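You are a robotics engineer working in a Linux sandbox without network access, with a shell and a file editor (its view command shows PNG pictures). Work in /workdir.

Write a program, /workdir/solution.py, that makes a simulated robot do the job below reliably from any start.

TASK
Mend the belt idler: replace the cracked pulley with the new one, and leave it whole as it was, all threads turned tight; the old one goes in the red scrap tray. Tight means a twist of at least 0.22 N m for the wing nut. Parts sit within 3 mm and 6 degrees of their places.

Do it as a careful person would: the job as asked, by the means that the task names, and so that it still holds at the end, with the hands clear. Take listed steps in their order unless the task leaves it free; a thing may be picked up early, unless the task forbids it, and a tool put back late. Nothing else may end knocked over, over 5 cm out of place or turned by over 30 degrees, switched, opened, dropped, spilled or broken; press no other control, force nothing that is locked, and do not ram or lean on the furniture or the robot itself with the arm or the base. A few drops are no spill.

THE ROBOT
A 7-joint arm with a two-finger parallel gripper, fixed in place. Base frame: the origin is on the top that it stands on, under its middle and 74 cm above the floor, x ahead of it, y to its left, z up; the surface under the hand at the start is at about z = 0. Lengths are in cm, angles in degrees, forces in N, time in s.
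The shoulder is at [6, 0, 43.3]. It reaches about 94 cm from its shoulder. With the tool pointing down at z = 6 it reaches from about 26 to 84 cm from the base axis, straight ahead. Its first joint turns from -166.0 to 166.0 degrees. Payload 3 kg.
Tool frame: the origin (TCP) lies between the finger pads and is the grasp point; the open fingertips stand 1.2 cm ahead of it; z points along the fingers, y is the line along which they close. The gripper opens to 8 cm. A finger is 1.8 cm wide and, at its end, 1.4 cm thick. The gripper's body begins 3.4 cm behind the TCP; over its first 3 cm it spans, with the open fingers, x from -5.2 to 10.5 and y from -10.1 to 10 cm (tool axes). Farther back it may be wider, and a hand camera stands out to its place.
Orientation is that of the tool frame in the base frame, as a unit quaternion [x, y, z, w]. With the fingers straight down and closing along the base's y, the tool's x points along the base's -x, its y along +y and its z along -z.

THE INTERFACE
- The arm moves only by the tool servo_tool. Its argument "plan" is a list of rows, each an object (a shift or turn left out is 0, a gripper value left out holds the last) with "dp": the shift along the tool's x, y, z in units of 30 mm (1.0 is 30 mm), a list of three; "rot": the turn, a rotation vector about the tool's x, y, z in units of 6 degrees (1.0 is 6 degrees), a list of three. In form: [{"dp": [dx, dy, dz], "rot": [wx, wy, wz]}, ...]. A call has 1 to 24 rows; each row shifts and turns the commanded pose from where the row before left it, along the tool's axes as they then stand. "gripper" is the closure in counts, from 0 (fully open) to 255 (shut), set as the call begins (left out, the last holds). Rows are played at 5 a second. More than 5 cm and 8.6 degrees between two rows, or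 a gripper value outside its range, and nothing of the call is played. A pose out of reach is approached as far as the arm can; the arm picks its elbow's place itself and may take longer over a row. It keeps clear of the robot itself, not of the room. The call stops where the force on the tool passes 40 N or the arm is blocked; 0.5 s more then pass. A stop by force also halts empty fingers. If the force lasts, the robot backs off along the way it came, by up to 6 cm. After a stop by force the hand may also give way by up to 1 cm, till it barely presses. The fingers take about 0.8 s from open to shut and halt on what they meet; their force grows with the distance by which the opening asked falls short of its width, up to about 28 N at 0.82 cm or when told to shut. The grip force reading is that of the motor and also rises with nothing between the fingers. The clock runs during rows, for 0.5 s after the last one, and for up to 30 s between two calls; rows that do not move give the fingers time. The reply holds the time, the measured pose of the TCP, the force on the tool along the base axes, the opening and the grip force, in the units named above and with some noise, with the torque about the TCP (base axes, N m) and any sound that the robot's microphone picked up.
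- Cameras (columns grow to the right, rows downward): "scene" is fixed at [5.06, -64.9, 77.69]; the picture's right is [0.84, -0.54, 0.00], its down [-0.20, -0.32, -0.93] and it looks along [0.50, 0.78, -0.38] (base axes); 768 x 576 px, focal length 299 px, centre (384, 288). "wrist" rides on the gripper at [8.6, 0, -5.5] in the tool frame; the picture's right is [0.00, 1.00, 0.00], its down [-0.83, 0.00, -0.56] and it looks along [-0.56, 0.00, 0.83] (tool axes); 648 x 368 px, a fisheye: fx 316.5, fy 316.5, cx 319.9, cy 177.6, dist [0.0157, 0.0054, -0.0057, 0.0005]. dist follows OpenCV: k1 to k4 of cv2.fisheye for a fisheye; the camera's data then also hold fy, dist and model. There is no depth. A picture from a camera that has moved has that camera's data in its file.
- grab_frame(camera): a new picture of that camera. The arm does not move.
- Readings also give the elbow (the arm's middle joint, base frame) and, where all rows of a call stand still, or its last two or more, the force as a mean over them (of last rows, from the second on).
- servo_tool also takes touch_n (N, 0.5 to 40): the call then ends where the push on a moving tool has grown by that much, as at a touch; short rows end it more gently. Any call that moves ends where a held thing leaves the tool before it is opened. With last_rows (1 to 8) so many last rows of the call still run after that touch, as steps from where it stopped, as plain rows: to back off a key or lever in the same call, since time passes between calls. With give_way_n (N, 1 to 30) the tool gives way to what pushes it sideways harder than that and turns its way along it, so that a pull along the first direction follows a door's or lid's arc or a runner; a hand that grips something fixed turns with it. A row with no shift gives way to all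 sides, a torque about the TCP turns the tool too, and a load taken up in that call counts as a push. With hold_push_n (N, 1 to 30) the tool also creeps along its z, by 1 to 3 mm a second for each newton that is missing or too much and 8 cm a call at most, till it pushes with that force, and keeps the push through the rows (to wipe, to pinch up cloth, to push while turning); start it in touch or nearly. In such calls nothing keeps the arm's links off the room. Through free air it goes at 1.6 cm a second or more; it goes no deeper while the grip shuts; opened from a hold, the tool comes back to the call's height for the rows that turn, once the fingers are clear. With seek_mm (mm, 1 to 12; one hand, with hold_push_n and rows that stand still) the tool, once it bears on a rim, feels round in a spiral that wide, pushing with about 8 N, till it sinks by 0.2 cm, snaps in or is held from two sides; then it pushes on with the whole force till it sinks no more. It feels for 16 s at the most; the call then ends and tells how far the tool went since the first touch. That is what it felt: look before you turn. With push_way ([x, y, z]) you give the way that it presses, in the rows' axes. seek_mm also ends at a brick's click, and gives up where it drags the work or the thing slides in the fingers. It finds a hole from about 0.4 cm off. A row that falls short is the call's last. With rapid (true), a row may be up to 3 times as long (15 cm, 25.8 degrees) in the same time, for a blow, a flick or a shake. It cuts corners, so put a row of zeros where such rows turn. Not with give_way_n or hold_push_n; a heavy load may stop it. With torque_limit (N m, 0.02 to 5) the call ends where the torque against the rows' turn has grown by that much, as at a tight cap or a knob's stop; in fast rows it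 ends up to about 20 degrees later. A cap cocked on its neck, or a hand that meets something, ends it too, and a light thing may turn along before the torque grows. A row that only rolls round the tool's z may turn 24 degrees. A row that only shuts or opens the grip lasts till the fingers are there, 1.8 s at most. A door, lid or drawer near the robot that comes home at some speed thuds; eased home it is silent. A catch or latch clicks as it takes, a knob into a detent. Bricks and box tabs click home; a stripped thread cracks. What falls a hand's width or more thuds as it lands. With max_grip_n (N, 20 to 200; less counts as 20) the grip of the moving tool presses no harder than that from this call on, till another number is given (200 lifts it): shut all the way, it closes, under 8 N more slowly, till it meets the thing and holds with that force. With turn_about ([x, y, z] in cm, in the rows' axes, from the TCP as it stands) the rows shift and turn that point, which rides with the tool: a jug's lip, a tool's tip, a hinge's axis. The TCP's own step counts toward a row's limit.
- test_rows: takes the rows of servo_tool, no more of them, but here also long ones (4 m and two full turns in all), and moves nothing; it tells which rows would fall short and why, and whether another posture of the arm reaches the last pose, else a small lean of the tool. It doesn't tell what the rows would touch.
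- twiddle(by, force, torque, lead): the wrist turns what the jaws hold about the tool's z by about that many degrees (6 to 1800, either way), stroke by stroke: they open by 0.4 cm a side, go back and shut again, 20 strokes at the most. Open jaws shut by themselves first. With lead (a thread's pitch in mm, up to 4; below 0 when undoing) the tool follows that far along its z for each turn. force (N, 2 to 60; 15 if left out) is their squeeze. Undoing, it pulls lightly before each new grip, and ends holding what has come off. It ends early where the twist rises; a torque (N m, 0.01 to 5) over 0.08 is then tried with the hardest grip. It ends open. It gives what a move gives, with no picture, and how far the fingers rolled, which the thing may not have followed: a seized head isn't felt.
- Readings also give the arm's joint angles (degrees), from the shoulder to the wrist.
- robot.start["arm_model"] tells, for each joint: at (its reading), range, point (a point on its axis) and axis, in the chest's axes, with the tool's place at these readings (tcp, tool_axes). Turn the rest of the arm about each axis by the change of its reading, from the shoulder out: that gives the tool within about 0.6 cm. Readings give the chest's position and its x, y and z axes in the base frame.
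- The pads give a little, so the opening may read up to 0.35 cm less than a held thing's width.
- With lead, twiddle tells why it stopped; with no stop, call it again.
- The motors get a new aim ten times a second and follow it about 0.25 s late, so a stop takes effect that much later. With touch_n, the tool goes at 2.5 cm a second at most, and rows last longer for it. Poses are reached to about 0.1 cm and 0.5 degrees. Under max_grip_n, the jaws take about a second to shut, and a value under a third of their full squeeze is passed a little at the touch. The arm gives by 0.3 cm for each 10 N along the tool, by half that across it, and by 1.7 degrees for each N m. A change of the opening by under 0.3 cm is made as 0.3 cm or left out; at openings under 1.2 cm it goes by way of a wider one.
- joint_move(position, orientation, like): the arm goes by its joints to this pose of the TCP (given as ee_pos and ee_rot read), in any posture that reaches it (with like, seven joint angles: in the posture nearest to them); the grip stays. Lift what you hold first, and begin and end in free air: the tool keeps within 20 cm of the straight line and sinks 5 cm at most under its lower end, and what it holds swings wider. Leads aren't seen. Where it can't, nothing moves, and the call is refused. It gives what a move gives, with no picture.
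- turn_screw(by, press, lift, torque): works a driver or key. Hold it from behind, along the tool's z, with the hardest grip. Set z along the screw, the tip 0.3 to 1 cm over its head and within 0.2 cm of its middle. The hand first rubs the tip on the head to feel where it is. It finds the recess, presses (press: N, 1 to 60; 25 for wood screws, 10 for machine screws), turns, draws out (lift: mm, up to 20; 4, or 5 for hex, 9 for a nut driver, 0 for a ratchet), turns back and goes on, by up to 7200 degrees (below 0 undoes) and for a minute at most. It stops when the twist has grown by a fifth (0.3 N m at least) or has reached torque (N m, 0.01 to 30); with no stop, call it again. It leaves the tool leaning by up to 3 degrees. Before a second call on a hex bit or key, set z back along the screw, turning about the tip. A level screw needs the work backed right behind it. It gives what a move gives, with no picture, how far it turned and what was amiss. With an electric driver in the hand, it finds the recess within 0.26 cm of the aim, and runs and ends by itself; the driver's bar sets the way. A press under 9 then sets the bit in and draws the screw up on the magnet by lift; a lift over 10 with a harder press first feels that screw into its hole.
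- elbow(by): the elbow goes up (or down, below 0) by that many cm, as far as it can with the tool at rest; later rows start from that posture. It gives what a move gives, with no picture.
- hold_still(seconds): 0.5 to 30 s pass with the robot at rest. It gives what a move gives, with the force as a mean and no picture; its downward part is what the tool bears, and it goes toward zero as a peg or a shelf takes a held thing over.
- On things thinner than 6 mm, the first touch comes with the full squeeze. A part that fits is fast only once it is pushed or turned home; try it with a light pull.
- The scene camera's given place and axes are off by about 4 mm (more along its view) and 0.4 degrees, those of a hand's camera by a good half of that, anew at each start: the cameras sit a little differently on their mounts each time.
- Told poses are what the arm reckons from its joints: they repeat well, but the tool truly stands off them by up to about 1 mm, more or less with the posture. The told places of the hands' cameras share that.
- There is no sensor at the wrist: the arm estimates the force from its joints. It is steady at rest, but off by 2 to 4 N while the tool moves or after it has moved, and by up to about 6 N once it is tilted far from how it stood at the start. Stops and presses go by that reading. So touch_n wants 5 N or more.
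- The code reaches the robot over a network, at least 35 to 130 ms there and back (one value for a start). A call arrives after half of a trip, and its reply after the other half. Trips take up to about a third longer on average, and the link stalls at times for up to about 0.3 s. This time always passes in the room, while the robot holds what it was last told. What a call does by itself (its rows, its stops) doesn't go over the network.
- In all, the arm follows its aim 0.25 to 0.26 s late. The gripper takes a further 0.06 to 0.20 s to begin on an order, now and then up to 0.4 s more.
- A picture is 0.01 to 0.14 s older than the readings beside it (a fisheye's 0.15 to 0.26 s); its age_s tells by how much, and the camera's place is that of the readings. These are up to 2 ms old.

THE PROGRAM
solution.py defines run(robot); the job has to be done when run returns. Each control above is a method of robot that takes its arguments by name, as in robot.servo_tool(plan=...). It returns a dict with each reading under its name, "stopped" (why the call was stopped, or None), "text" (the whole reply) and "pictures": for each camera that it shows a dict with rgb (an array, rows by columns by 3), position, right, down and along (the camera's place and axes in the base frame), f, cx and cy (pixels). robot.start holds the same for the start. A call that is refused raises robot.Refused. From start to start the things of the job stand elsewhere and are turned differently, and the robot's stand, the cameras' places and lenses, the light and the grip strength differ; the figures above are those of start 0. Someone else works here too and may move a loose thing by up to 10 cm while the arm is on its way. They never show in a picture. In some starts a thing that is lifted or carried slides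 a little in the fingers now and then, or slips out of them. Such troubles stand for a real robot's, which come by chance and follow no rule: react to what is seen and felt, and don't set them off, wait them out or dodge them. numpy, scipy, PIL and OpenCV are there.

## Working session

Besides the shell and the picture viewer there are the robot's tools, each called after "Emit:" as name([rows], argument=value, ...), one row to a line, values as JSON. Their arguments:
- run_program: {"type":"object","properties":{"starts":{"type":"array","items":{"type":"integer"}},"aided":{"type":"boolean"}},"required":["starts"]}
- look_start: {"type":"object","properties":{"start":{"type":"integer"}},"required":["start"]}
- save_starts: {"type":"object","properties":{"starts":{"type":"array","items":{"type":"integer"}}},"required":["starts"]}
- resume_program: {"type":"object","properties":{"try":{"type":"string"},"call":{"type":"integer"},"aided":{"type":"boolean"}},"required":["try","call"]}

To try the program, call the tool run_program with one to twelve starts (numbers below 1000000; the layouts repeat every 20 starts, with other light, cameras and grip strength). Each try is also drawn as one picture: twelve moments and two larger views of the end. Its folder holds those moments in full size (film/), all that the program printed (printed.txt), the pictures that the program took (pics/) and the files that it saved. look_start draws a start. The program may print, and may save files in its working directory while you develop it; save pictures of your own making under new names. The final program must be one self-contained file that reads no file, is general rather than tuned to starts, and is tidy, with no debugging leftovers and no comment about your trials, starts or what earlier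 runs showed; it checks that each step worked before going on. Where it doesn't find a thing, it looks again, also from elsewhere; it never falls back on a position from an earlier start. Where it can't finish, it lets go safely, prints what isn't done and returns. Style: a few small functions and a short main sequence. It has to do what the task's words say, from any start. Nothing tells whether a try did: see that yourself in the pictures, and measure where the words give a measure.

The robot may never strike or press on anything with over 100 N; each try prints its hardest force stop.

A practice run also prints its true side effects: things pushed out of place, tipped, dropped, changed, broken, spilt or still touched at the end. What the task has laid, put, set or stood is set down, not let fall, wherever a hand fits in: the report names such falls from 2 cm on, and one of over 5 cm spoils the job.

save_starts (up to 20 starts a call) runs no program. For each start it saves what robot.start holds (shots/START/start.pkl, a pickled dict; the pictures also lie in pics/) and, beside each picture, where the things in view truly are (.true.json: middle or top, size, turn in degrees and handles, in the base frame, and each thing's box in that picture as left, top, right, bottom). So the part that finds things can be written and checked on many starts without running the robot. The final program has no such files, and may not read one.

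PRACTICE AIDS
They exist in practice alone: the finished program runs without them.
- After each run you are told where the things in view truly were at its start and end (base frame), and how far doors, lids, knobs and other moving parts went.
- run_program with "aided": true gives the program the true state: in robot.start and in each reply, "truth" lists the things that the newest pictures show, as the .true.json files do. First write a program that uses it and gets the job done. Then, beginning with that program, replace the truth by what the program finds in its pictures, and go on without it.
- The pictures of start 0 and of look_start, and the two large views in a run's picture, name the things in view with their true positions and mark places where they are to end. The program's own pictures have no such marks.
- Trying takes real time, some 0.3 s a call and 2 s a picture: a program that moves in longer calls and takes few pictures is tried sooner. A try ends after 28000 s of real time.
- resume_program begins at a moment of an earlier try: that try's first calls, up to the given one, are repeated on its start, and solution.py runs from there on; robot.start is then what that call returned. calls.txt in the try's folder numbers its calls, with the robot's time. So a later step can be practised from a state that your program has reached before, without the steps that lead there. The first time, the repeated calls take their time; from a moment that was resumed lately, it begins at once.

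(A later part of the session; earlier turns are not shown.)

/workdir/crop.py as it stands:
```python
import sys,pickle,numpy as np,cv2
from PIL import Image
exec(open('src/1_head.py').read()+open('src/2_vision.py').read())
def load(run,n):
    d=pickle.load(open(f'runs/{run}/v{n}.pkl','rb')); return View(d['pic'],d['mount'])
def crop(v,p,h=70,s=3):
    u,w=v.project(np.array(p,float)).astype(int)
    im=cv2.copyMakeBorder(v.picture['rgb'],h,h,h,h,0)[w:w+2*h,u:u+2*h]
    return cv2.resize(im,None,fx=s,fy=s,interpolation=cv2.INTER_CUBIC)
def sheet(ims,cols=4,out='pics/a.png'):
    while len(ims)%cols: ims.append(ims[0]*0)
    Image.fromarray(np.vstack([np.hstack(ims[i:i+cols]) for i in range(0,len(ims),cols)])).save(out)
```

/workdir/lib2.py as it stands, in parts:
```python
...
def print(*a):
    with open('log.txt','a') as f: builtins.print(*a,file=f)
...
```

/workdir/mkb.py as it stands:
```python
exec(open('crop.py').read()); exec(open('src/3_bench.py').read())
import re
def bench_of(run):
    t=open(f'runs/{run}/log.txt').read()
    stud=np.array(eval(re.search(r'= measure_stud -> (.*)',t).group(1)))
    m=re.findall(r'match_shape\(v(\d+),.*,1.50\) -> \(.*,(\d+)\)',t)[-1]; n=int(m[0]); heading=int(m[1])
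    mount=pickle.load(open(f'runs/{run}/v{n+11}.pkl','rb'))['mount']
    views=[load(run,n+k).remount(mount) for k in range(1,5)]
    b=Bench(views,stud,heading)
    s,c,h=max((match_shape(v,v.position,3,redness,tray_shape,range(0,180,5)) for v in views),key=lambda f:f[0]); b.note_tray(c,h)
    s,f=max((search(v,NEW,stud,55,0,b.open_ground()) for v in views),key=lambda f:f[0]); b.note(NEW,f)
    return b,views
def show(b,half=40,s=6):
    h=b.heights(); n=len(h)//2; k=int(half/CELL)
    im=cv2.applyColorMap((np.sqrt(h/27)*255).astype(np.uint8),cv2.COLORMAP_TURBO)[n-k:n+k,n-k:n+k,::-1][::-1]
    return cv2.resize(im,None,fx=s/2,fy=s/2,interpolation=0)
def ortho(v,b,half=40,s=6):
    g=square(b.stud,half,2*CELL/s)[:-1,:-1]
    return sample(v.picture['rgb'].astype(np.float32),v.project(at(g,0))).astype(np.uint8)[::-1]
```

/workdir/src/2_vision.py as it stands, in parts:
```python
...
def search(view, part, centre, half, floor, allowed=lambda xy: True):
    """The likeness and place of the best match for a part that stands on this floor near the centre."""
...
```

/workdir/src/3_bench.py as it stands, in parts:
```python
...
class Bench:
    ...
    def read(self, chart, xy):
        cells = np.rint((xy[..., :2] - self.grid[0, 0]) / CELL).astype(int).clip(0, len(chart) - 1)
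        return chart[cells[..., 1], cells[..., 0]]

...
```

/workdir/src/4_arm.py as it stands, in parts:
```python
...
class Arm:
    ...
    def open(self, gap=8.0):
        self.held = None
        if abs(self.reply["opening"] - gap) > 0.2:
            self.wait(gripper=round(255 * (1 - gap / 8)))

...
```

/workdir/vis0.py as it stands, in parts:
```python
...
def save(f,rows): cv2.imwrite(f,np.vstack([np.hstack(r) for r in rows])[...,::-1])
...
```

```bash
cd /workdir; cat > t12.py <<'E'
import re,glob,pickle,sys,numpy as np
for f in sorted(glob.glob('runs/%s*/log.txt'%sys.argv[1])):
    r=f.split('/')[1]; t=open(f).read(); print('==',r)
    for m in re.finditer(r'DROP ([a-z ]+) \[(.*)\]',t):
        n=int(re.search(r'\(v(\d+)',t[m.end():]).group(1)); out=None
        for k in range(n,n+6):
            try: tr=pickle.load(open(f'runs/{r}/v{k}.pkl','rb'))['truth']
            except: break
            tr=tr if isinstance(tr,list) else tr.get('wrist',tr)
            hit=[x for x in tr if m.group(1) in x['name']]
            if hit: out=hit[0]; break
        print('  ',m.group(1),m.group(2),'->','v%d'%k,{a:b for a,b in (out or {}).items() if a not in('name','box','boxes')})
E
python3 t12.py 023 | cut -c1-220; grep -n "limit at" runs/023*/log.txt | cut -c1-200 | grep servo
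```

```text
== 023_start43
   wing nut 24.73 48.06 10.97 -> v14 {'centre': [32.0, 58.6, 1.2], 'size': [4.4, 1.8, 2.3], 'yaw': 79.0, 'tilt': 0, 'foot_top_z': [0.0, 2.3]}
   new pulley 17.41 35.85  6.73 -> v26 {'centre': [22.8, 30.8, 1.3], 'size': [5.4, 5.4, 2.5], 'yaw': 62.0, 'tilt': 180, 'foot_top_z': [0.0, 2.5]}
   wing nut 24.17 52.97 10.82 -> v36 {'centre': [31.0, 58.0, 0.8], 'size': [4.4, 1.8, 2.3], 'yaw': 157.0, 'tilt': 120, 'foot_top_z': [-0.6, 2.1]}
== 023_start45
   wing nut 58.72 20.77  7.14 -> v15 {'centre': [60.7, 20.6, 1.2], 'size': [4.4, 1.8, 2.3], 'yaw': -39.0, 'tilt': 0, 'foot_top_z': [0.0, 2.3]}
   new pulley 61.18 34.02  6.7  -> v25 {'centre': [62.1, 33.1, 1.3], 'size': [5.4, 5.4, 2.5], 'yaw': 159.0, 'tilt': 0, 'foot_top_z': [0.0, 2.5]}
== 023_start46
   wing nut 37.14 43.09 10.91 -> v16 {'centre': [38.7, 35.4, 0.9], 'size': [4.4, 1.8, 2.3], 'yaw': -26.0, 'tilt': 90, 'foot_top_z': [-0.7, 2.4]}
== 023_start47
   collar 51.53  8.57 11.01 -> v118 {'centre': [53.4, 4.1, 0.6], 'size': [2.4, 2.4, 1.2], 'yaw': 107.0, 'tilt': 180, 'foot_top_z': [0.0, 1.2]}
== 023_start50
   collar 58.84 21.11  6.17 -> v21 {}
   collar 63.15 21.56  6.11 -> v29 {'centre': [61.5, 20.8, 0.6], 'size': [2.4, 2.4, 1.2], 'yaw': 169.0, 'tilt': 180, 'foot_top_z': [0.0, 1.2]}
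   collar 60.29 20.92  6.93 -> v31 {'centre': [61.0, 21.1, 0.6], 'size': [2.4, 2.4, 1.2], 'yaw': 141.0, 'tilt': 180, 'foot_top_z': [0.0, 1.2]}
== 023_start51
   wing nut 36.93 36.08 10.92 -> v14 {'centre': [44.5, 27.2, 0.9], 'size': [4.4, 1.8, 2.3], 'yaw': -117.0, 'tilt': 90, 'foot_top_z': [-0.7, 2.4]}
   collar 41.91 32.24  6.88 -> v25 {'centre': [41.6, 32.2, 0.6], 'size': [2.4, 2.4, 1.2], 'yaw': 108.0, 'tilt': 0, 'foot_top_z': [0.0, 1.2]}
   new pulley 38.64 18.66  6.71 -> v35 {'centre': [36.9, 19.6, 1.3], 'size': [5.4, 5.4, 2.5], 'yaw': 172.0, 'tilt': 0, 'foot_top_z': [0.0, 2.5]}
== 023_start52
   wing nut 57.35 12.08 10.95 -> v15 {'centre': [54.8, 7.1, 0.9], 'size': [4.4, 1.8, 2.3], 'yaw': -37.0, 'tilt': 90, 'foot_top_z': [-0.7, 2.4]}
   collar 58.58  6.34  6.09 -> v24 {'centre': [58.1, 6.7, 0.6], 'size': [2.4, 2.4, 1.2], 'yaw': 76.0, 'tilt': 0, 'foot_top_z': [0.0, 1.2]}
   new pulley 50.39  0.67  6.68 -> v32 {'centre': [50.5, 1.4, 1.3], 'size': [5.4, 5.4, 2.5], 'yaw': -21.0, 'tilt': 0, 'foot_top_z': [0.0, 2.5]}
== 023_start53
   wing nut 60.01 26.92 10.99 -> v14 {'centre': [60.5, 27.3, 3.0], 'size': [4.4, 1.8, 2.3], 'yaw': 141.0, 'tilt': 0, 'foot_top_z': [1.8, 4.1]}
   collar 55.78 30.73 10.93 -> v19 {'centre': [55.9, 31.0, 2.4], 'size': [2.4, 2.4, 1.2], 'yaw': -25.0, 'tilt': 0, 'foot_top_z': [1.8, 3.0]}
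== 023_start69
   wing nut 24.37 37.76  9.83 -> v14 {'centre': [24.2, 42.2, 0.9], 'size': [4.4, 1.8, 2.3], 'yaw': 14.0, 'tilt': 90, 'foot_top_z': [-0.7, 2.4]}
== 023_start79
   wing nut 22.3  43.49 10.94 -> v14 {'centre': [12.1, 43.9, 0.8], 'size': [4.4, 1.8, 2.3], 'yaw': -146.0, 'tilt': 120, 'foot_top_z': [-0.6, 2.1]}
   collar 19.79 44.96 10.7  -> v18 {'centre': [18.1, 45.4, 0.6], 'size': [2.4, 2.4, 1.2], 'yaw': -135.0, 'tilt': 0, 'foot_top_z': [0.0, 1.2]}
   cracked pulley 26.72 32.42  6.81 -> v23 {'centre': [24.3, 34.3, 2.2], 'size': [5.4, 5.4, 2.5], 'yaw': 85.0, 'tilt': 157, 'foot_top_z': [-0.1, 4.5]}
runs/023_start43/log.txt:208: . servo {} t 538.6 [20.92, 45.77, 6.98] F [0.3, -2.2, -0.1] T 0.14 op 5.8 j3 -2.5  ['stopped in row 6: the force on the tool passed its limit at ']
runs/023_start43/log.txt:256: . servo {} t 617.2 [20.97, 45.64, 6.98] F [-0.8, -1.8, 0.2] T 0.14 op 5.78 j3 -4.9  ['stopped in row 6: the force on the tool passed its limit at ']
runs/023_start43/log.txt:279: . servo {} t 643.5 [21.03, 45.7, 7.03] F [-0.7, -0.4, 1.5] T 0.11 op 5.78 j3 -6.9  ['stopped in row 6: the force on the tool passed its limit at ']
runs/023_start43/log.txt:291: . servo {} t 659.3 [21.1, 45.78, 7.03] F [-1.3, -2.1, 2.4] T 0.13 op 5.74 j3 -5.5  ['stopped in row 6: the force on the tool passed its limit at ']
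runs/023_start43/log.txt:346: . servo {} t 750.9 [21.41, 46.35, 7.12] F [0.2, -0.1, -0.4] T 0.1 op 5.8 j3 -6.0  ['stopped in row 6: the force on the tool passed its limit at ']
runs/023_start46/log.txt:362: . servo {} t 813.0 [16.98, 74.73, 26.61] F [-0.7, -0.8, -4.0] T 0.01 op 7.98 j3 7.7  ['stopped in row 4: the force on the tool passed its limit at ']
runs/023_start46/log.txt:399: . servo {} t 882.0 [35.14, 38.74, 7.04] F [-1.7, -1.4, 2.1] T 0.11 op 5.77 j3 -6.1  ['stopped in row 6: the force on the tool passed its limit at ']
runs/023_start51/log.txt:79: . servo {} t 244.9 [7.66, 50.01, 23.21] F [-0.2, -0.2, 4.0] T 0.08 op 8.0 j3 -18.3  ['stopped in row 5: the force on the tool passed its limit at ']
runs/023_start51/log.txt:86: . servo {} t 257.9 [7.96, 50.08, 23.21] F [-2.2, 0.1, -0.7] T 0.02 op 8.0 j3 -17.2  ['stopped in row 4: the force on the tool passed its limit at ']
runs/023_start51/log.txt:326: . servo {} t 763.0 [36.52, 32.51, 7.22] F [0.3, -0.5, 5.8] T 0.01 op 5.75 j3 12.9  ['stopped in row 6: the force on the tool passed its limit at ']
runs/023_start52/log.txt:76: . servo {} t 233.1 [53.59, 12.1, 6.95] F [-1.6, 0.6, 2.2] T 0.07 op 5.81 j3 -20.6  ['stopped in row 6: the force on the tool passed its limit at ']
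```

```bash
cd /workdir; f(){ grep -v "joint\|elbow" runs/023_start$1/log.txt | grep -A$3 -m1 "$2" | cut -c1-175; echo; }; f 79 "DROP crack" 11; f 53 "DROP collar" 12; f 47 "DROP collar" 26; f 69 "DROP wing" 16; grep -n '!!' runs/023_start47/log.txt | cut -c1-100 | head -8; sed -n 66,80p runs/023_start51/log.txt | cut -c1-150
```

```text
 !! DROP cracked pulley [26.72 32.42  6.81]
 !! set_down Slip the cracked pulley slipped out of the fingers
> find_tray() #222
 = match_shape(v23,[34.34, 31.27, 41.71],3) -> (0.93,[27.14, 23.27],100)
> find(cracked pulley) #227
 = best_pose(cracked pulley,([26.84, 28.87, 0.4]),8.00) -> [26.84, 28.87, 2.4, 180.0, 0.0]
 = search(v24,cracked pulley,[26.84, 28.87, 0.4],14,0) -> (0.57,[23.83, 34.15, 0.0])
 = search(v24,cracked pulley,[26.84, 28.87, 0.4],14,1.50) -> (0.52,[24.86, 33.65, 1.5])
= find -> ([23.83, 34.15, 0.0],v24)
> pick_up(cracked pulley,[23.83, 34.15, 0.0],v24) #234
 = best_pose(cracked pulley,([23.83, 34.15, 0.0]),8.00) -> [23.83, 34.15, 2.0, 90.0, 0.0]
 = search(v25,cracked pulley,[23.83, 34.15, 0.0],1.50,0.00) -> (0.44,[24.35, 34.46, 0.0])

 !! DROP collar [55.78 30.73 10.93]
 !! set_down Slip the collar slipped out of the fingers
> find(collar) #175
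 = best_pose(collar,([55.33, 33.82, 0.0]),5.00) -> [55.33, 33.82, 1.4, 90.0, 15.0]
 = search(v19,collar,[55.33, 33.82, 0.0],14,0) -> (0.87,[55.95, 31.42, 0.0])
 = search(v19,collar,[55.33, 33.82, 0.0],14,1.50) -> (0.94,[55.89, 31.07, 1.5])
= find -> ([55.89, 31.07, 1.5],v19)
> pick_up(collar,[55.89, 31.07, 1.5],v19) #181
 = best_pose(collar,([55.89, 31.07, 1.5]),5.00) -> [55.89, 31.07, 2.9, 90.0, 15.0]
 = search(v20,collar,[55.89, 31.07, 1.5],1.50,1.50) -> (0.82,[55.87, 31.13, 1.5])
 . servo {'touch_n': 7} t 263.9 [55.87, 31.2, 3.26] F [0.6, -0.2, 0.9] T 0.03 op 5.0 j3 -13.0  ['stopped in row 11: the force on the tool changed by as much ']
 . servo {'touch_n': 7} t 265.1 [55.88, 31.14, 3.24] F [0.9, -0.1, 1.0] T -0.01 op 5.0 j3 -13.0  ['stopped in row 2: the force on the tool changed by as much a']
 !! pick_up Trouble something is in the way of the collar

 !! DROP collar [51.53  8.57 11.01]
 !! put_on_stud Slip the collar slipped out of the fingers
> find(collar) #698
 = best_pose(collar,([49.9, 11.04, 1.5]),5.00) -> [49.9, 11.04, 2.9, 105.0, 0.0]
 = search(v118,collar,[49.9, 11.04, 1.5],14,0) -> (0.71,[53.3, 4.13, 0.0])
 = search(v118,collar,[49.9, 11.04, 1.5],14,1.50) -> (0.62,[53.19, 3.96, 1.5])
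= find -> ([53.3, 4.13, 0.0],v118)
> pick_up(collar,[53.3, 4.13, 0.0],v118) #704
 = best_pose(collar,([53.3, 4.13, 0.0]),5.00) -> [53.3, 4.13, 1.4, 135.0, -15.0]
 = search(v119,collar,[53.3, 4.13, 0.0],1.50,0.00) -> (0.87,[53.44, 4.03, 0.0])
 . servo {'touch_n': 7} t 933.3 [53.48, 4.02, 3.01] F [0.0, -0.5, 0.7] T 0.05 op 5.0 j3 13.5  ['stopped in row 7: the force on the tool changed by as much a']
 . servo {'touch_n': 7} t 934.5 [53.49, 4.05, 3.03] F [0.1, -1.0, 0.8] T -0.07 op 5.0 j3 13.1  ['stopped in row 3: the force on the tool changed by as much a']
 !! pick_up Trouble something is in the way of the collar
> find(collar) #716
 = best_pose(collar,([53.3, 4.13, 0.0]),5.00) -> [53.3, 4.13, 1.4, 120.0, 0.0]
 = search(v120,collar,[53.3, 4.13, 0.0],14,0) -> (0.35,[53.35, 4.01, 0.0])
 = search(v120,collar,[53.3, 4.13, 0.0],14,1.50) -> (0.28,[53.72, 3.36, 1.5])
 = search(v121,collar,[53.23, 4.24, 42.22],45,0) -> (0.89,[53.32, 3.96, 0.0])
 = best_pose(collar,([53.32, 3.96, 0.0]),5.00) -> [53.32, 3.96, 1.4, 120.0, 0.0]
 = search(v122,collar,[53.32, 3.96, 0.0],14,0) -> (0.37,[53.39, 4.0, 0.0])
 = search(v122,collar,[53.32, 3.96, 0.0],14,1.50) -> (0.30,[53.75, 3.33, 1.5])
 = search(v123,collar,[56.33, 4.36, 42.27],45,0) -> (0.90,[53.45, 3.97, 0.0])
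 = best_pose(collar,([53.45, 3.97, 0.0]),5.00) -> [53.45, 3.97, 1.4, 120.0, 0.0]
 = search(v124,collar,[53.45, 3.97, 0.0],14,0) -> (0.36,[53.36, 4.0, 0.0])
 = search(v124,collar,[53.45, 3.97, 0.0],14,1.50) -> (0.31,[53.73, 3.34, 1.5])
 = search(v125,collar,[53.33, 4.3, 42.29],45,0) -> (0.90,[53.23, 4.02, 0.0])
 = best_pose(collar,([53.23, 4.02, 0.0]),5.00) -> [53.23, 4.02, 1.4, 120.0, 0.0]

 !! DROP wing nut [24.37 37.76  9.83]
 !! set_down Slip the wing nut slipped out of the fingers
> find(wing nut) #127
 = best_pose(wing nut,([22.0, 40.41, 0.0]),5.80) -> [22.0, 40.41, 1.4, -30.0, -15.0]
 = search(v14,wing nut,[22.0, 40.41, 0.0],14,0) -> (0.55,[27.42, 37.06, 0.0])
 = search(v14,wing nut,[22.0, 40.41, 0.0],14,1.50) -> (0.48,[27.13, 39.26, 1.5])
 = search(v14,wing nut,[27.42, 37.06, 0.0],2.50,1.50) -> (0.48,[25.95, 37.96, 1.5])
 . servo {} t 207.4 [22.18, 40.46, 26.2] F [-0.4, 0.7, 0.3] T -0.1 op 7.97 j3 -90.1  ['out of reach, approached as far as the arm can: row 5 (row 5']
 !! find Trouble the hand did not get there (out of reach)
> find(wing nut) #141
 . servo {} t 212.5 [22.16, 40.46, 26.26] F [-0.7, 0.9, -0.6] T -0.09 op 7.97 j3 -90.7  ['out of reach, approached as far as the arm can: row 1 (row 1']
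 !! find Trouble the hand did not get there (out of reach)
> find(wing nut) #147
 . servo {} t 217.6 [22.13, 40.53, 26.38] F [-0.1, -0.3, -0.7] T -0.02 op 7.97 j3 -91.1  ['out of reach, approached as far as the arm can: row 1 (row 1']
 !! find Trouble the hand did not get there (out of reach)
> find(wing nut) #153
 . servo {} t 222.8 [22.22, 40.61, 26.45] F [-1.0, -1.5, 1.1] T 0.03 op 7.97 j3 -90.3  ['out of reach, approached as far as the arm can: row 1 (row 1']

62: !! set_down Slip the wing nut slipped out of the fingers
195: !! find Trouble the collar is not to be seen
255: !! find Trouble the collar is not to be seen
315: !! find Trouble the collar is not to be seen
363: !! DROP collar [51.53  8.57 11.01]
364: !! put_on_stud Slip the collar slipped out of the fingers
375: !! pick_up Trouble something is in the way of the collar
438: !! find Trouble the collar is not to be seen
 = best_pose(wing nut,([36.56, 37.1, 1.5]),5.80) -> [36.56, 37.1, 2.9, 15.0, 0.0]
 = search(v16,wing nut,[36.56, 37.1, 1.5],14,0) -> (0.52,[35.96, 31.83, 0.0])
 = search(v16,wing nut,[36.56, 37.1, 1.5],14,1.50) -> (0.47,[35.27, 32.15, 1.5])
 = search(v16,wing nut,[35.96, 31.83, 0.0],2.50,1.50) -> (0.47,[35.27, 32.15, 1.5])
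 = spot_on_stud(v17,wing nut) -> None
 = search(v17,wing nut,[35.7, 37.17],14,0) -> (0.52,[34.85, 31.07, 0.0])
 = search(v17,wing nut,[35.7, 37.17],14,1.50) -> (0.45,[35.32, 31.94, 1.5])
 = search(v17,wing nut,[34.85, 31.07, 0.0],2.50,1.50) -> (0.46,[35.32, 31.95, 1.5])
 . elbow {'by': 20} t 232.1 [35.69, 37.2, 13.01] F [0.9, 0.4, 0.3] T -0.11 op 8.0 j3 -8.3  ['out of reach, approached as far as the arm can: row 1']
 . joint {} t 237.3 [32.3, 40.58, 33.37] F [-1.7, 0.2, 1.4] T -0.06 op 8.0 j3 -4.5 [68.8, 0.4, -4.5, 133.5, -29.4, 56.1, -57.5] []
 = search(v18,wing nut,[36.51, 37.08, 41.03],45,0) -> (0.71,[7.73, 49.63, 0.0])
 = best_pose(wing nut,([7.73, 49.63, 0.0]),5.80) -> [7.73, 49.63, 1.4, 60.0, -15.0]
 . joint {} t 242.3 [7.74, 49.57, 32.93] F [0.0, -0.9, 0.7] T 0.1 op 8.0 j3 -15.2 [103.5, -4.9, -15.2, 144.9, -17.9, 27.7, 43.3] []
 . servo {} t 244.9 [7.66, 50.01, 23.21] F [-0.2, -0.2, 4.0] T 0.08 op 8.0 j3 -18.3  ['stopped in row 5: the force on the tool passed its limit at ']
 !! find Trouble the hand did not get there (stopped in row 5: the force on the tool passed its limit at 96 N (the readings are from after the stop); 
```

```bash
cd /workdir; cat > t13.py <<'E'
exec(open('mkb.py').read())
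ims=[]
for r,n,p in [('43',36,(31,58,.8)),('46',16,(38.7,35.4,.9)),('51',14,(44.5,27.2,.9)),('52',15,(54.8,7.1,.9)),('69',14,(24.2,42.2,.9)),('79',14,(12.1,43.9,.8)),('79',23,(24.3,34.3,2.2)),('53',19,(55.9,31,2.4)),('47',118,(53.4,4.1,.6)),('53',14,(60.5,27.3,3))]:
    ims.append(crop(load('023_start'+r,n),p,48,3))
a=np.vstack([np.hstack(ims[:5]),np.hstack(ims[5:])])
ms=[]
for r in ('51','46','47'):
    b,_=bench_of('023_start'+r); ms.append(show(b,60,4))
Image.fromarray(np.vstack([a,np.hstack(ms)])).save('pics/a.png')
E
python3 t13.py
```

```text
Traceback (most recent call last):
  File "/workdir/t13.py", line 4, in <module>
    ims.append(crop(load('023_start'+r,n),p,48,3))
               ~~~~^^^^^^^^^^^^^^^^^^^^^^^^^^^^^^
  File "<string>", line 9, in crop
cv2.error: OpenCV(4.12.0) /io/opencv/modules/imgproc/src/resize.cpp:4208: error: (-215:Assertion failed) !ssize.empty() in function 'resize'
```

View /workdir/pics/a.png

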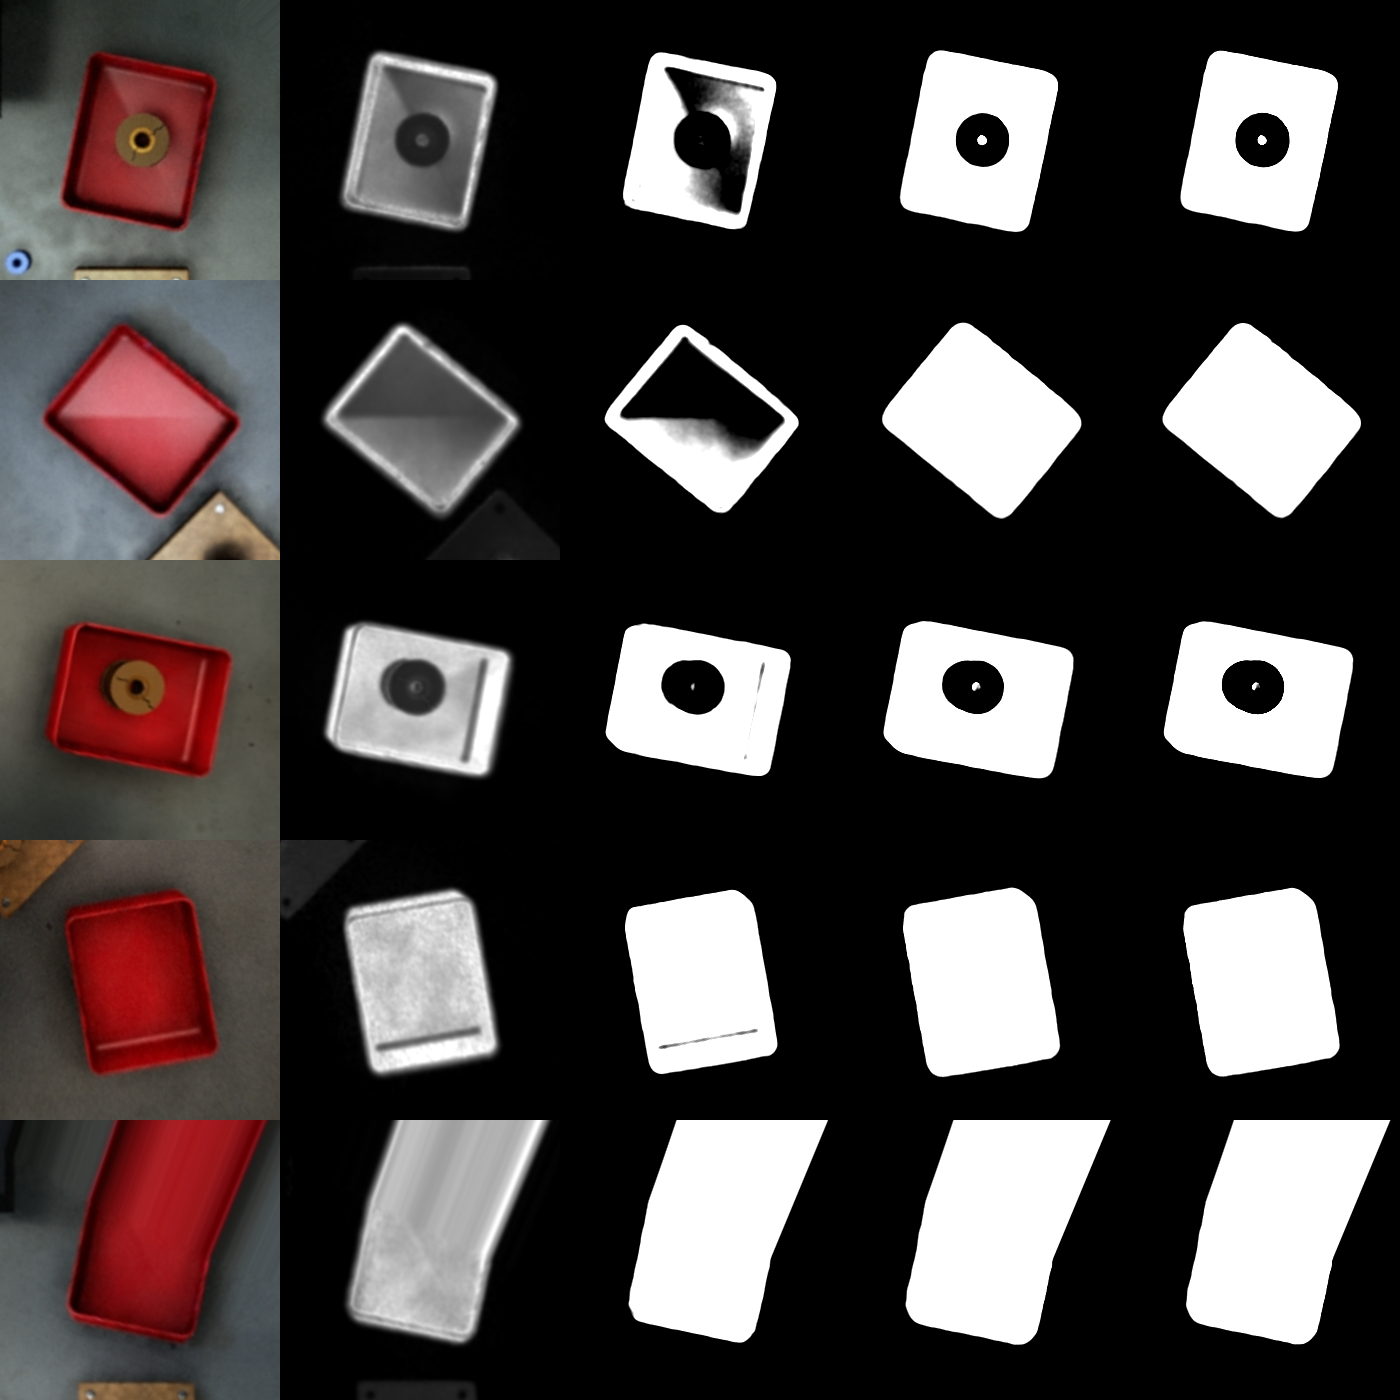

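```bash
cd /workdir && cat mk.sh && cat src/1_head.py && cat src/2_vision.py
```

```text
#!/bin/bash
cd /workdir; cat src/*.py > solution.py; [ "$1" = dev ] && cat dev.py >> solution.py; [ -n "$2" ] && cat $2 >> solution.py; python3 -c "import ast;ast.parse(open('solution.py').read())"; wc -l solution.py
"""Mend the belt idler: swap the cracked pulley for the new one and do the wing nut up again.

Lengths are in cm and angles in degrees, in the base frame unless a name says otherwise.
A pose is (x, y, z, yaw, tilt). The yaw is the heading in which the hand's camera looks; the
jaws close across that heading. A positive tilt raises the camera, so that it looks down more.
"""
from contextlib import suppress
from dataclasses import dataclass

import cv2
import numpy as np
from scipy import ndimage
from scipy.optimize import least_squares, minimize
from scipy.spatial.transform import Rotation as Rot


@dataclass(frozen=True)
class Part:
    """A round part with a flat top and a bore."""
    name: str
    radius: float
    core: float  # radius of the dark middle of its top
    height: float
    hold: float  # height of the TCP above its foot in a grip
    seat: float  # height of its foot on the stud
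    gap: float  # opening of the jaws that passes over it


NUT = Part("wing nut", 0.78, 0.43, 1.1, 1.4, 7.2, 5.8)
COLLAR = Part("collar", 1.2, 0.47, 1.2, 1.4, 6.0, 5.0)
OLD = Part("cracked pulley", 2.7, 0.8, 2.5, 2.0, 3.4, 8.0)
NEW = Part("new pulley", 2.7, 1.17, 2.5, 2.0, 3.4, 8.0)
WING = np.array([(0.8, 1.15), (1.35, 2.28), (1.97, 2.28), (2.12, 1.55), (1.65, 0.6), (0.8, 0.45)])  # radius, height

STUD_TIP = 8.35
THREAD_START = 7.95  # height of the nut's foot where the thread takes it
PITCH = 0.125
TWIST = 0.55  # N m; well over the 0.22 asked for, since the reading is rough
BOARD_TOP, TRAY_FLOOR, TRAY_RIM = 1.5, 0.4, 3.5
AXIS = np.array([6.0, 0.0])  # of the arm's first joint
FOLDED = 38  # a raised hand that comes nearer to that axis puts the elbow out behind the robot
CAMERA = np.array([8.6, 0.0, -5.5])  # in the tool frame
CELL = 0.5  # of the map of the bench
HOVER, FLIGHT = 12.5, 33  # heights of the TCP: for a close look, and clear of everything


class Trouble(Exception):
    """A step has not worked."""


class Slip(Trouble):
    def __init__(self, part):
        super().__init__(f"the {part.name} slipped out of the fingers")
        self.part = part


# ---------------------------------------------------------------- geometry

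def unit(angle):
    return np.stack([np.cos(np.radians(angle)), np.sin(np.radians(angle))], -1)


def at(xy, z):
    xy = np.asarray(xy, float)[..., :2]
    return np.concatenate([xy, np.broadcast_to(z, xy.shape[:-1])[..., None]], -1)


def local(xy, origin, angle):
    """The coordinates of points in a frame with this origin and heading."""
    d = np.asarray(xy)[..., :2] - origin[:2]
    return d @ unit(angle), d @ unit(angle + 90)


def square(centre, half, step):
    ticks = np.arange(-round(half / step), round(half / step) + 1) * step
    return np.stack(np.meshgrid(ticks, ticks), -1) + np.asarray(centre)[:2]


def ring(radius, count=24):
    return at(radius * unit(np.arange(count) * 360 / count), 0)


def box(x, y, left, right, half_width):
    return (x > left) & (x < right) & (abs(y) < half_width)


def apart(a, b):
    return np.linalg.norm(np.asarray(a)[..., :2] - np.asarray(b)[..., :2], axis=-1)


def azimuth(xy):
    return np.degrees(np.arctan2(xy[..., 1] - AXIS[1], xy[..., 0] - AXIS[0]))


def within(xy, near, far):
    """The point, moved along its radius from the robot until its distance is within these bounds."""
    return AXIS + np.clip(apart(xy, AXIS), near, far)[..., None] * unit(azimuth(xy))


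def nearest(angle, target, period=360):
    """The angle, changed by whole periods to lie nearest to the target."""
    return target + (angle - target + period / 2) % period - period / 2


def facing(yaw, tilt):
    return Rot.from_euler("ZY", [yaw, 180 + tilt], degrees=True)


def line(start, end, step, turn=7.5):
    """Poses from start to end, no farther apart than the step and the turn."""
    change = np.asarray(end) - start
    count = max(np.linalg.norm(change[:3]) / step, np.linalg.norm(change[3:]) / turn, 1)
    return np.linspace(start, end, int(np.ceil(count)) + 1)


def climb(score, start, step):
    """The nearest maximum of a score."""
    simplex = np.vstack([start, start + step * np.eye(len(start))])
    return minimize(lambda x: -score(x), start, method="Nelder-Mead",
                    options=dict(initial_simplex=simplex, xatol=0.002, fatol=1e-4)).x


# ---------------------------------------------------------------- pictures

def sample(image, pixels):
    flat = np.asarray(pixels).reshape(-1, 2).T[::-1]
    layers = [ndimage.map_coordinates(layer, flat, order=1, mode="nearest") for layer in np.moveaxis(image, -1, 0)]
    return np.stack(layers, -1).reshape(*pixels.shape[:-1], -1)


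class View:
    """A picture of the hand camera; `mount` corrects the camera's shift and turn on the hand."""

    def __init__(self, picture, mount=np.zeros(6)):
        self.picture = picture
        self.remount(mount)
        self.log = np.log(cv2.GaussianBlur(picture["rgb"].astype(np.float32), (0, 0), 0.8) + 8)
        cast = (self.log - self.log[..., 1:2])[:240, 100:550].reshape(-1, 3)
        grey = cast[abs(cast).max(1) < 0.35]
        self.log -= np.median(grey, 0) if len(grey) > 0.2 * len(cast) else 0
        gx, gy = (cv2.Sobel(self.log, cv2.CV_32F, *order, scale=1 / 8) for order in ((1, 0), (0, 1)))
        xx, yy, xy = (gx * gx).mean(2), (gy * gy).mean(2), (gx * gy).mean(2)
        self.edges = np.dstack([xx - yy, 2 * xy]) / (xx + yy + 0.04 ** 2)[..., None]

    def remount(self, mount):
        axes = np.array([self.picture[key] for key in ("right", "down", "along")]).T
        self.position = self.picture["position"] + axes @ mount[:3]
        self.axes = axes @ Rot.from_rotvec(mount[3:], degrees=True).as_matrix()
        return self

    def project(self, points):
        x, y, z = np.moveaxis((points - self.position) @ self.axes, -1, 0)
        r, p = np.hypot(x, y) + 1e-9, self.picture
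        theta = np.arctan2(r, z)
        bent = theta * np.polyval([*p["dist"][::-1], 1], theta ** 2) / r
        return np.stack([p["cx"] + p["f"] * bent * x, p["cy"] + p["fy"] * bent * y], -1)

    def shows(self, points):
        """Whether points lie in the picture and clear of the open fingers."""
        u, v = np.moveaxis(self.project(points), -1, 0)
        return (abs(u - 324) < 290) & (v > 2) & ((v < 245) | (abs(u - 324) < 95) & (v < 365))

    def colour(self, points):
        """Logarithms of red, green and blue."""
        return sample(self.log, self.project(points))

    def edge_fit(self, points, tangents):
        """From -1 to 1: how well the picture has edges through the points along the tangents."""
        pixels = self.project(points)
        du, dv = np.moveaxis(self.project(points + 0.01 * tangents) - pixels, -1, 0)
        edges = sample(self.edges, pixels)
        return (edges[..., 0] * (dv * dv - du * du) - edges[..., 1] * 2 * du * dv) / (du * du + dv * dv + 1e-12)


def ramp(value, low, high):
    return np.clip((value - low) / (high - low), 0, 1)


def redness(log):
    return ramp(log[..., 0] - log[..., 1] - abs(log[..., 1] - log[..., 2]), 0.25, 0.45)


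def brownness(log):
    warmth = log[..., 0] - log[..., 2]
    return ramp(warmth, 0.25, 0.55) * ramp(log[..., 0] - log[..., 1] - 0.2 * warmth, 0, 0.07) * (1 - redness(log))


def blueness(log):
    return ramp(log[..., 2] - log[..., 1], 0.3, 0.6) * ramp(log[..., 1] - log[..., 0], -0.1, 0.1)


def greyness(log):
    return ramp(np.ptp(log, axis=-1), 0.6, 0.3)


TINTS = {NUT: greyness, COLLAR: blueness, OLD: brownness, NEW: greyness}


def match_shape(view, centre, height, tint, shape, turns):
    """Best place and heading of a flat shape, which tells where the tint is (1) and is not (-1)."""
    grid, patch = square(centre, 60, 0.4), square((0, 0), 20, 0.4)
    seen = view.shows(at(grid, height))
    image = ((2 * tint(view.colour(at(grid, height))) - 1) * seen).astype(np.float32)
    best = (-1, None, None)
    for angle in turns:
        kernel = shape(*local(patch, np.zeros(2), angle)).astype(np.float32)
        kernel /= 2 * np.where(kernel > 0, kernel[kernel > 0].sum(), -kernel[kernel < 0].sum())
        scores = cv2.filter2D(image, -1, kernel, borderType=cv2.BORDER_CONSTANT)
        peak = np.unravel_index(scores.argmax(), scores.shape)
        best = max(best, (scores[peak], grid[peak], angle), key=lambda found: found[0])
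    return best


def board_shape(x, y):
    """The wooden board with its steel arm and bracket; the stud is the origin."""
    steel = box(x, y, -14, -3, 1.5) | box(x, y - 0.5, -14, -8, 4)
    return 2 * (box(x, y, -16, 7, 6) & ~steel) - 1 * box(x, y, -17.5, 8.5, 7.5)


def tray_shape(x, y):
    """The tray, whatever lies in its middle."""
    return 2 * box(x, y, -8.4, 8.4, 6.9) - 1 * box(x, y, -4, 4, 3) - 1 * box(x, y, -10, 10, 8.5)


def core_contrast(view, part, tops, count=24):
    """From -1 to 1: how well the picture has the part's dark middle at each of these points."""
    tops = np.asarray(tops)[..., None, :]
    pixel = 1.2 * np.linalg.norm(tops - view.position, axis=-1, keepdims=True) / view.picture["f"] * ring(1, count)
    inside, outside = (view.colour(tops + ring(part.core, count) + side * pixel) for side in (-1, 1))
    return np.tanh((outside - inside)[..., 0 if part is OLD else 2] / 0.4).mean(-1)


def likeness(view, part, tops, hollow=True):
    """Up to 1: how well the picture has the part's top about each of these points."""
    around = np.asarray(tops)[..., None, :]
    outline = view.edge_fit(around + ring(part.radius), np.cross([0, 0, 1], ring(1))).mean(-1)
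    tint = TINTS[part](view.colour(around + ring((part.radius + part.core) / 2))).mean(-1)
    if not hollow:
        return outline * ramp(tint, 0.2, 0.7)
    return (core_contrast(view, part, tops) + outline) / 2 * (0.4 + 0.6 * ramp(tint, 0.2, 0.7))


def search(view, part, centre, half, floor, allowed=lambda xy: True):
    """The likeness and place of the best match for a part that stands on this floor near the centre."""
    step, top = part.core / 3, floor + part.height
    grid = square(centre, half, step)
    shade = view.colour(at(grid, top))[..., 0 if part is OLD else 2]
    radii = np.linalg.norm(square((0, 0), 5, 1), axis=-1)
    outside, inside = abs(radii - 4) < 0.7, abs(radii - 2.2) < 0.7
    dark = cv2.filter2D(shade, -1, outside / outside.sum() - inside / inside.sum())
    spots = (dark == ndimage.maximum_filter(dark, 3)) & view.shows(at(grid, top)) & allowed(grid)
    spots = grid[spots][np.argsort(-dark[spots])[:300]]
    places = at((spots[:, None] + square((0, 0), 2 * step, step / 2).reshape(-1, 2)).reshape(-1, 2), top)
    if not len(places):
        return 0, None
    scores = likeness(view, part, places)
    best = climb(lambda xy: core_contrast(view, part, at(xy, top), 48), places[scores.argmax(), :2], step / 4)
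    return scores.max(), at(best, floor)


def wing_heading(view, foot):
    """The heading of the wings of a nut that stands at this point."""
    corners = np.concatenate([np.stack([side * WING[:, 0], np.full(len(WING), face), WING[:, 1]], -1)[None]
                              for side in (-1, 1) for face in (-0.17, 0.17)])
    sides = np.diff(corners, axis=1)
    points = np.concatenate([corners[:, :-1] + share * sides for share in (0.2, 0.4, 0.6, 0.8)]).reshape(-1, 3)
    tangents = np.concatenate([sides] * 4).reshape(-1, 3)
    turns = {angle: Rot.from_euler("z", angle, degrees=True) for angle in range(0, 180, 3)}
    return max(turns, key=lambda a: view.edge_fit(foot + turns[a].apply(points), turns[a].apply(tangents)).mean())
```

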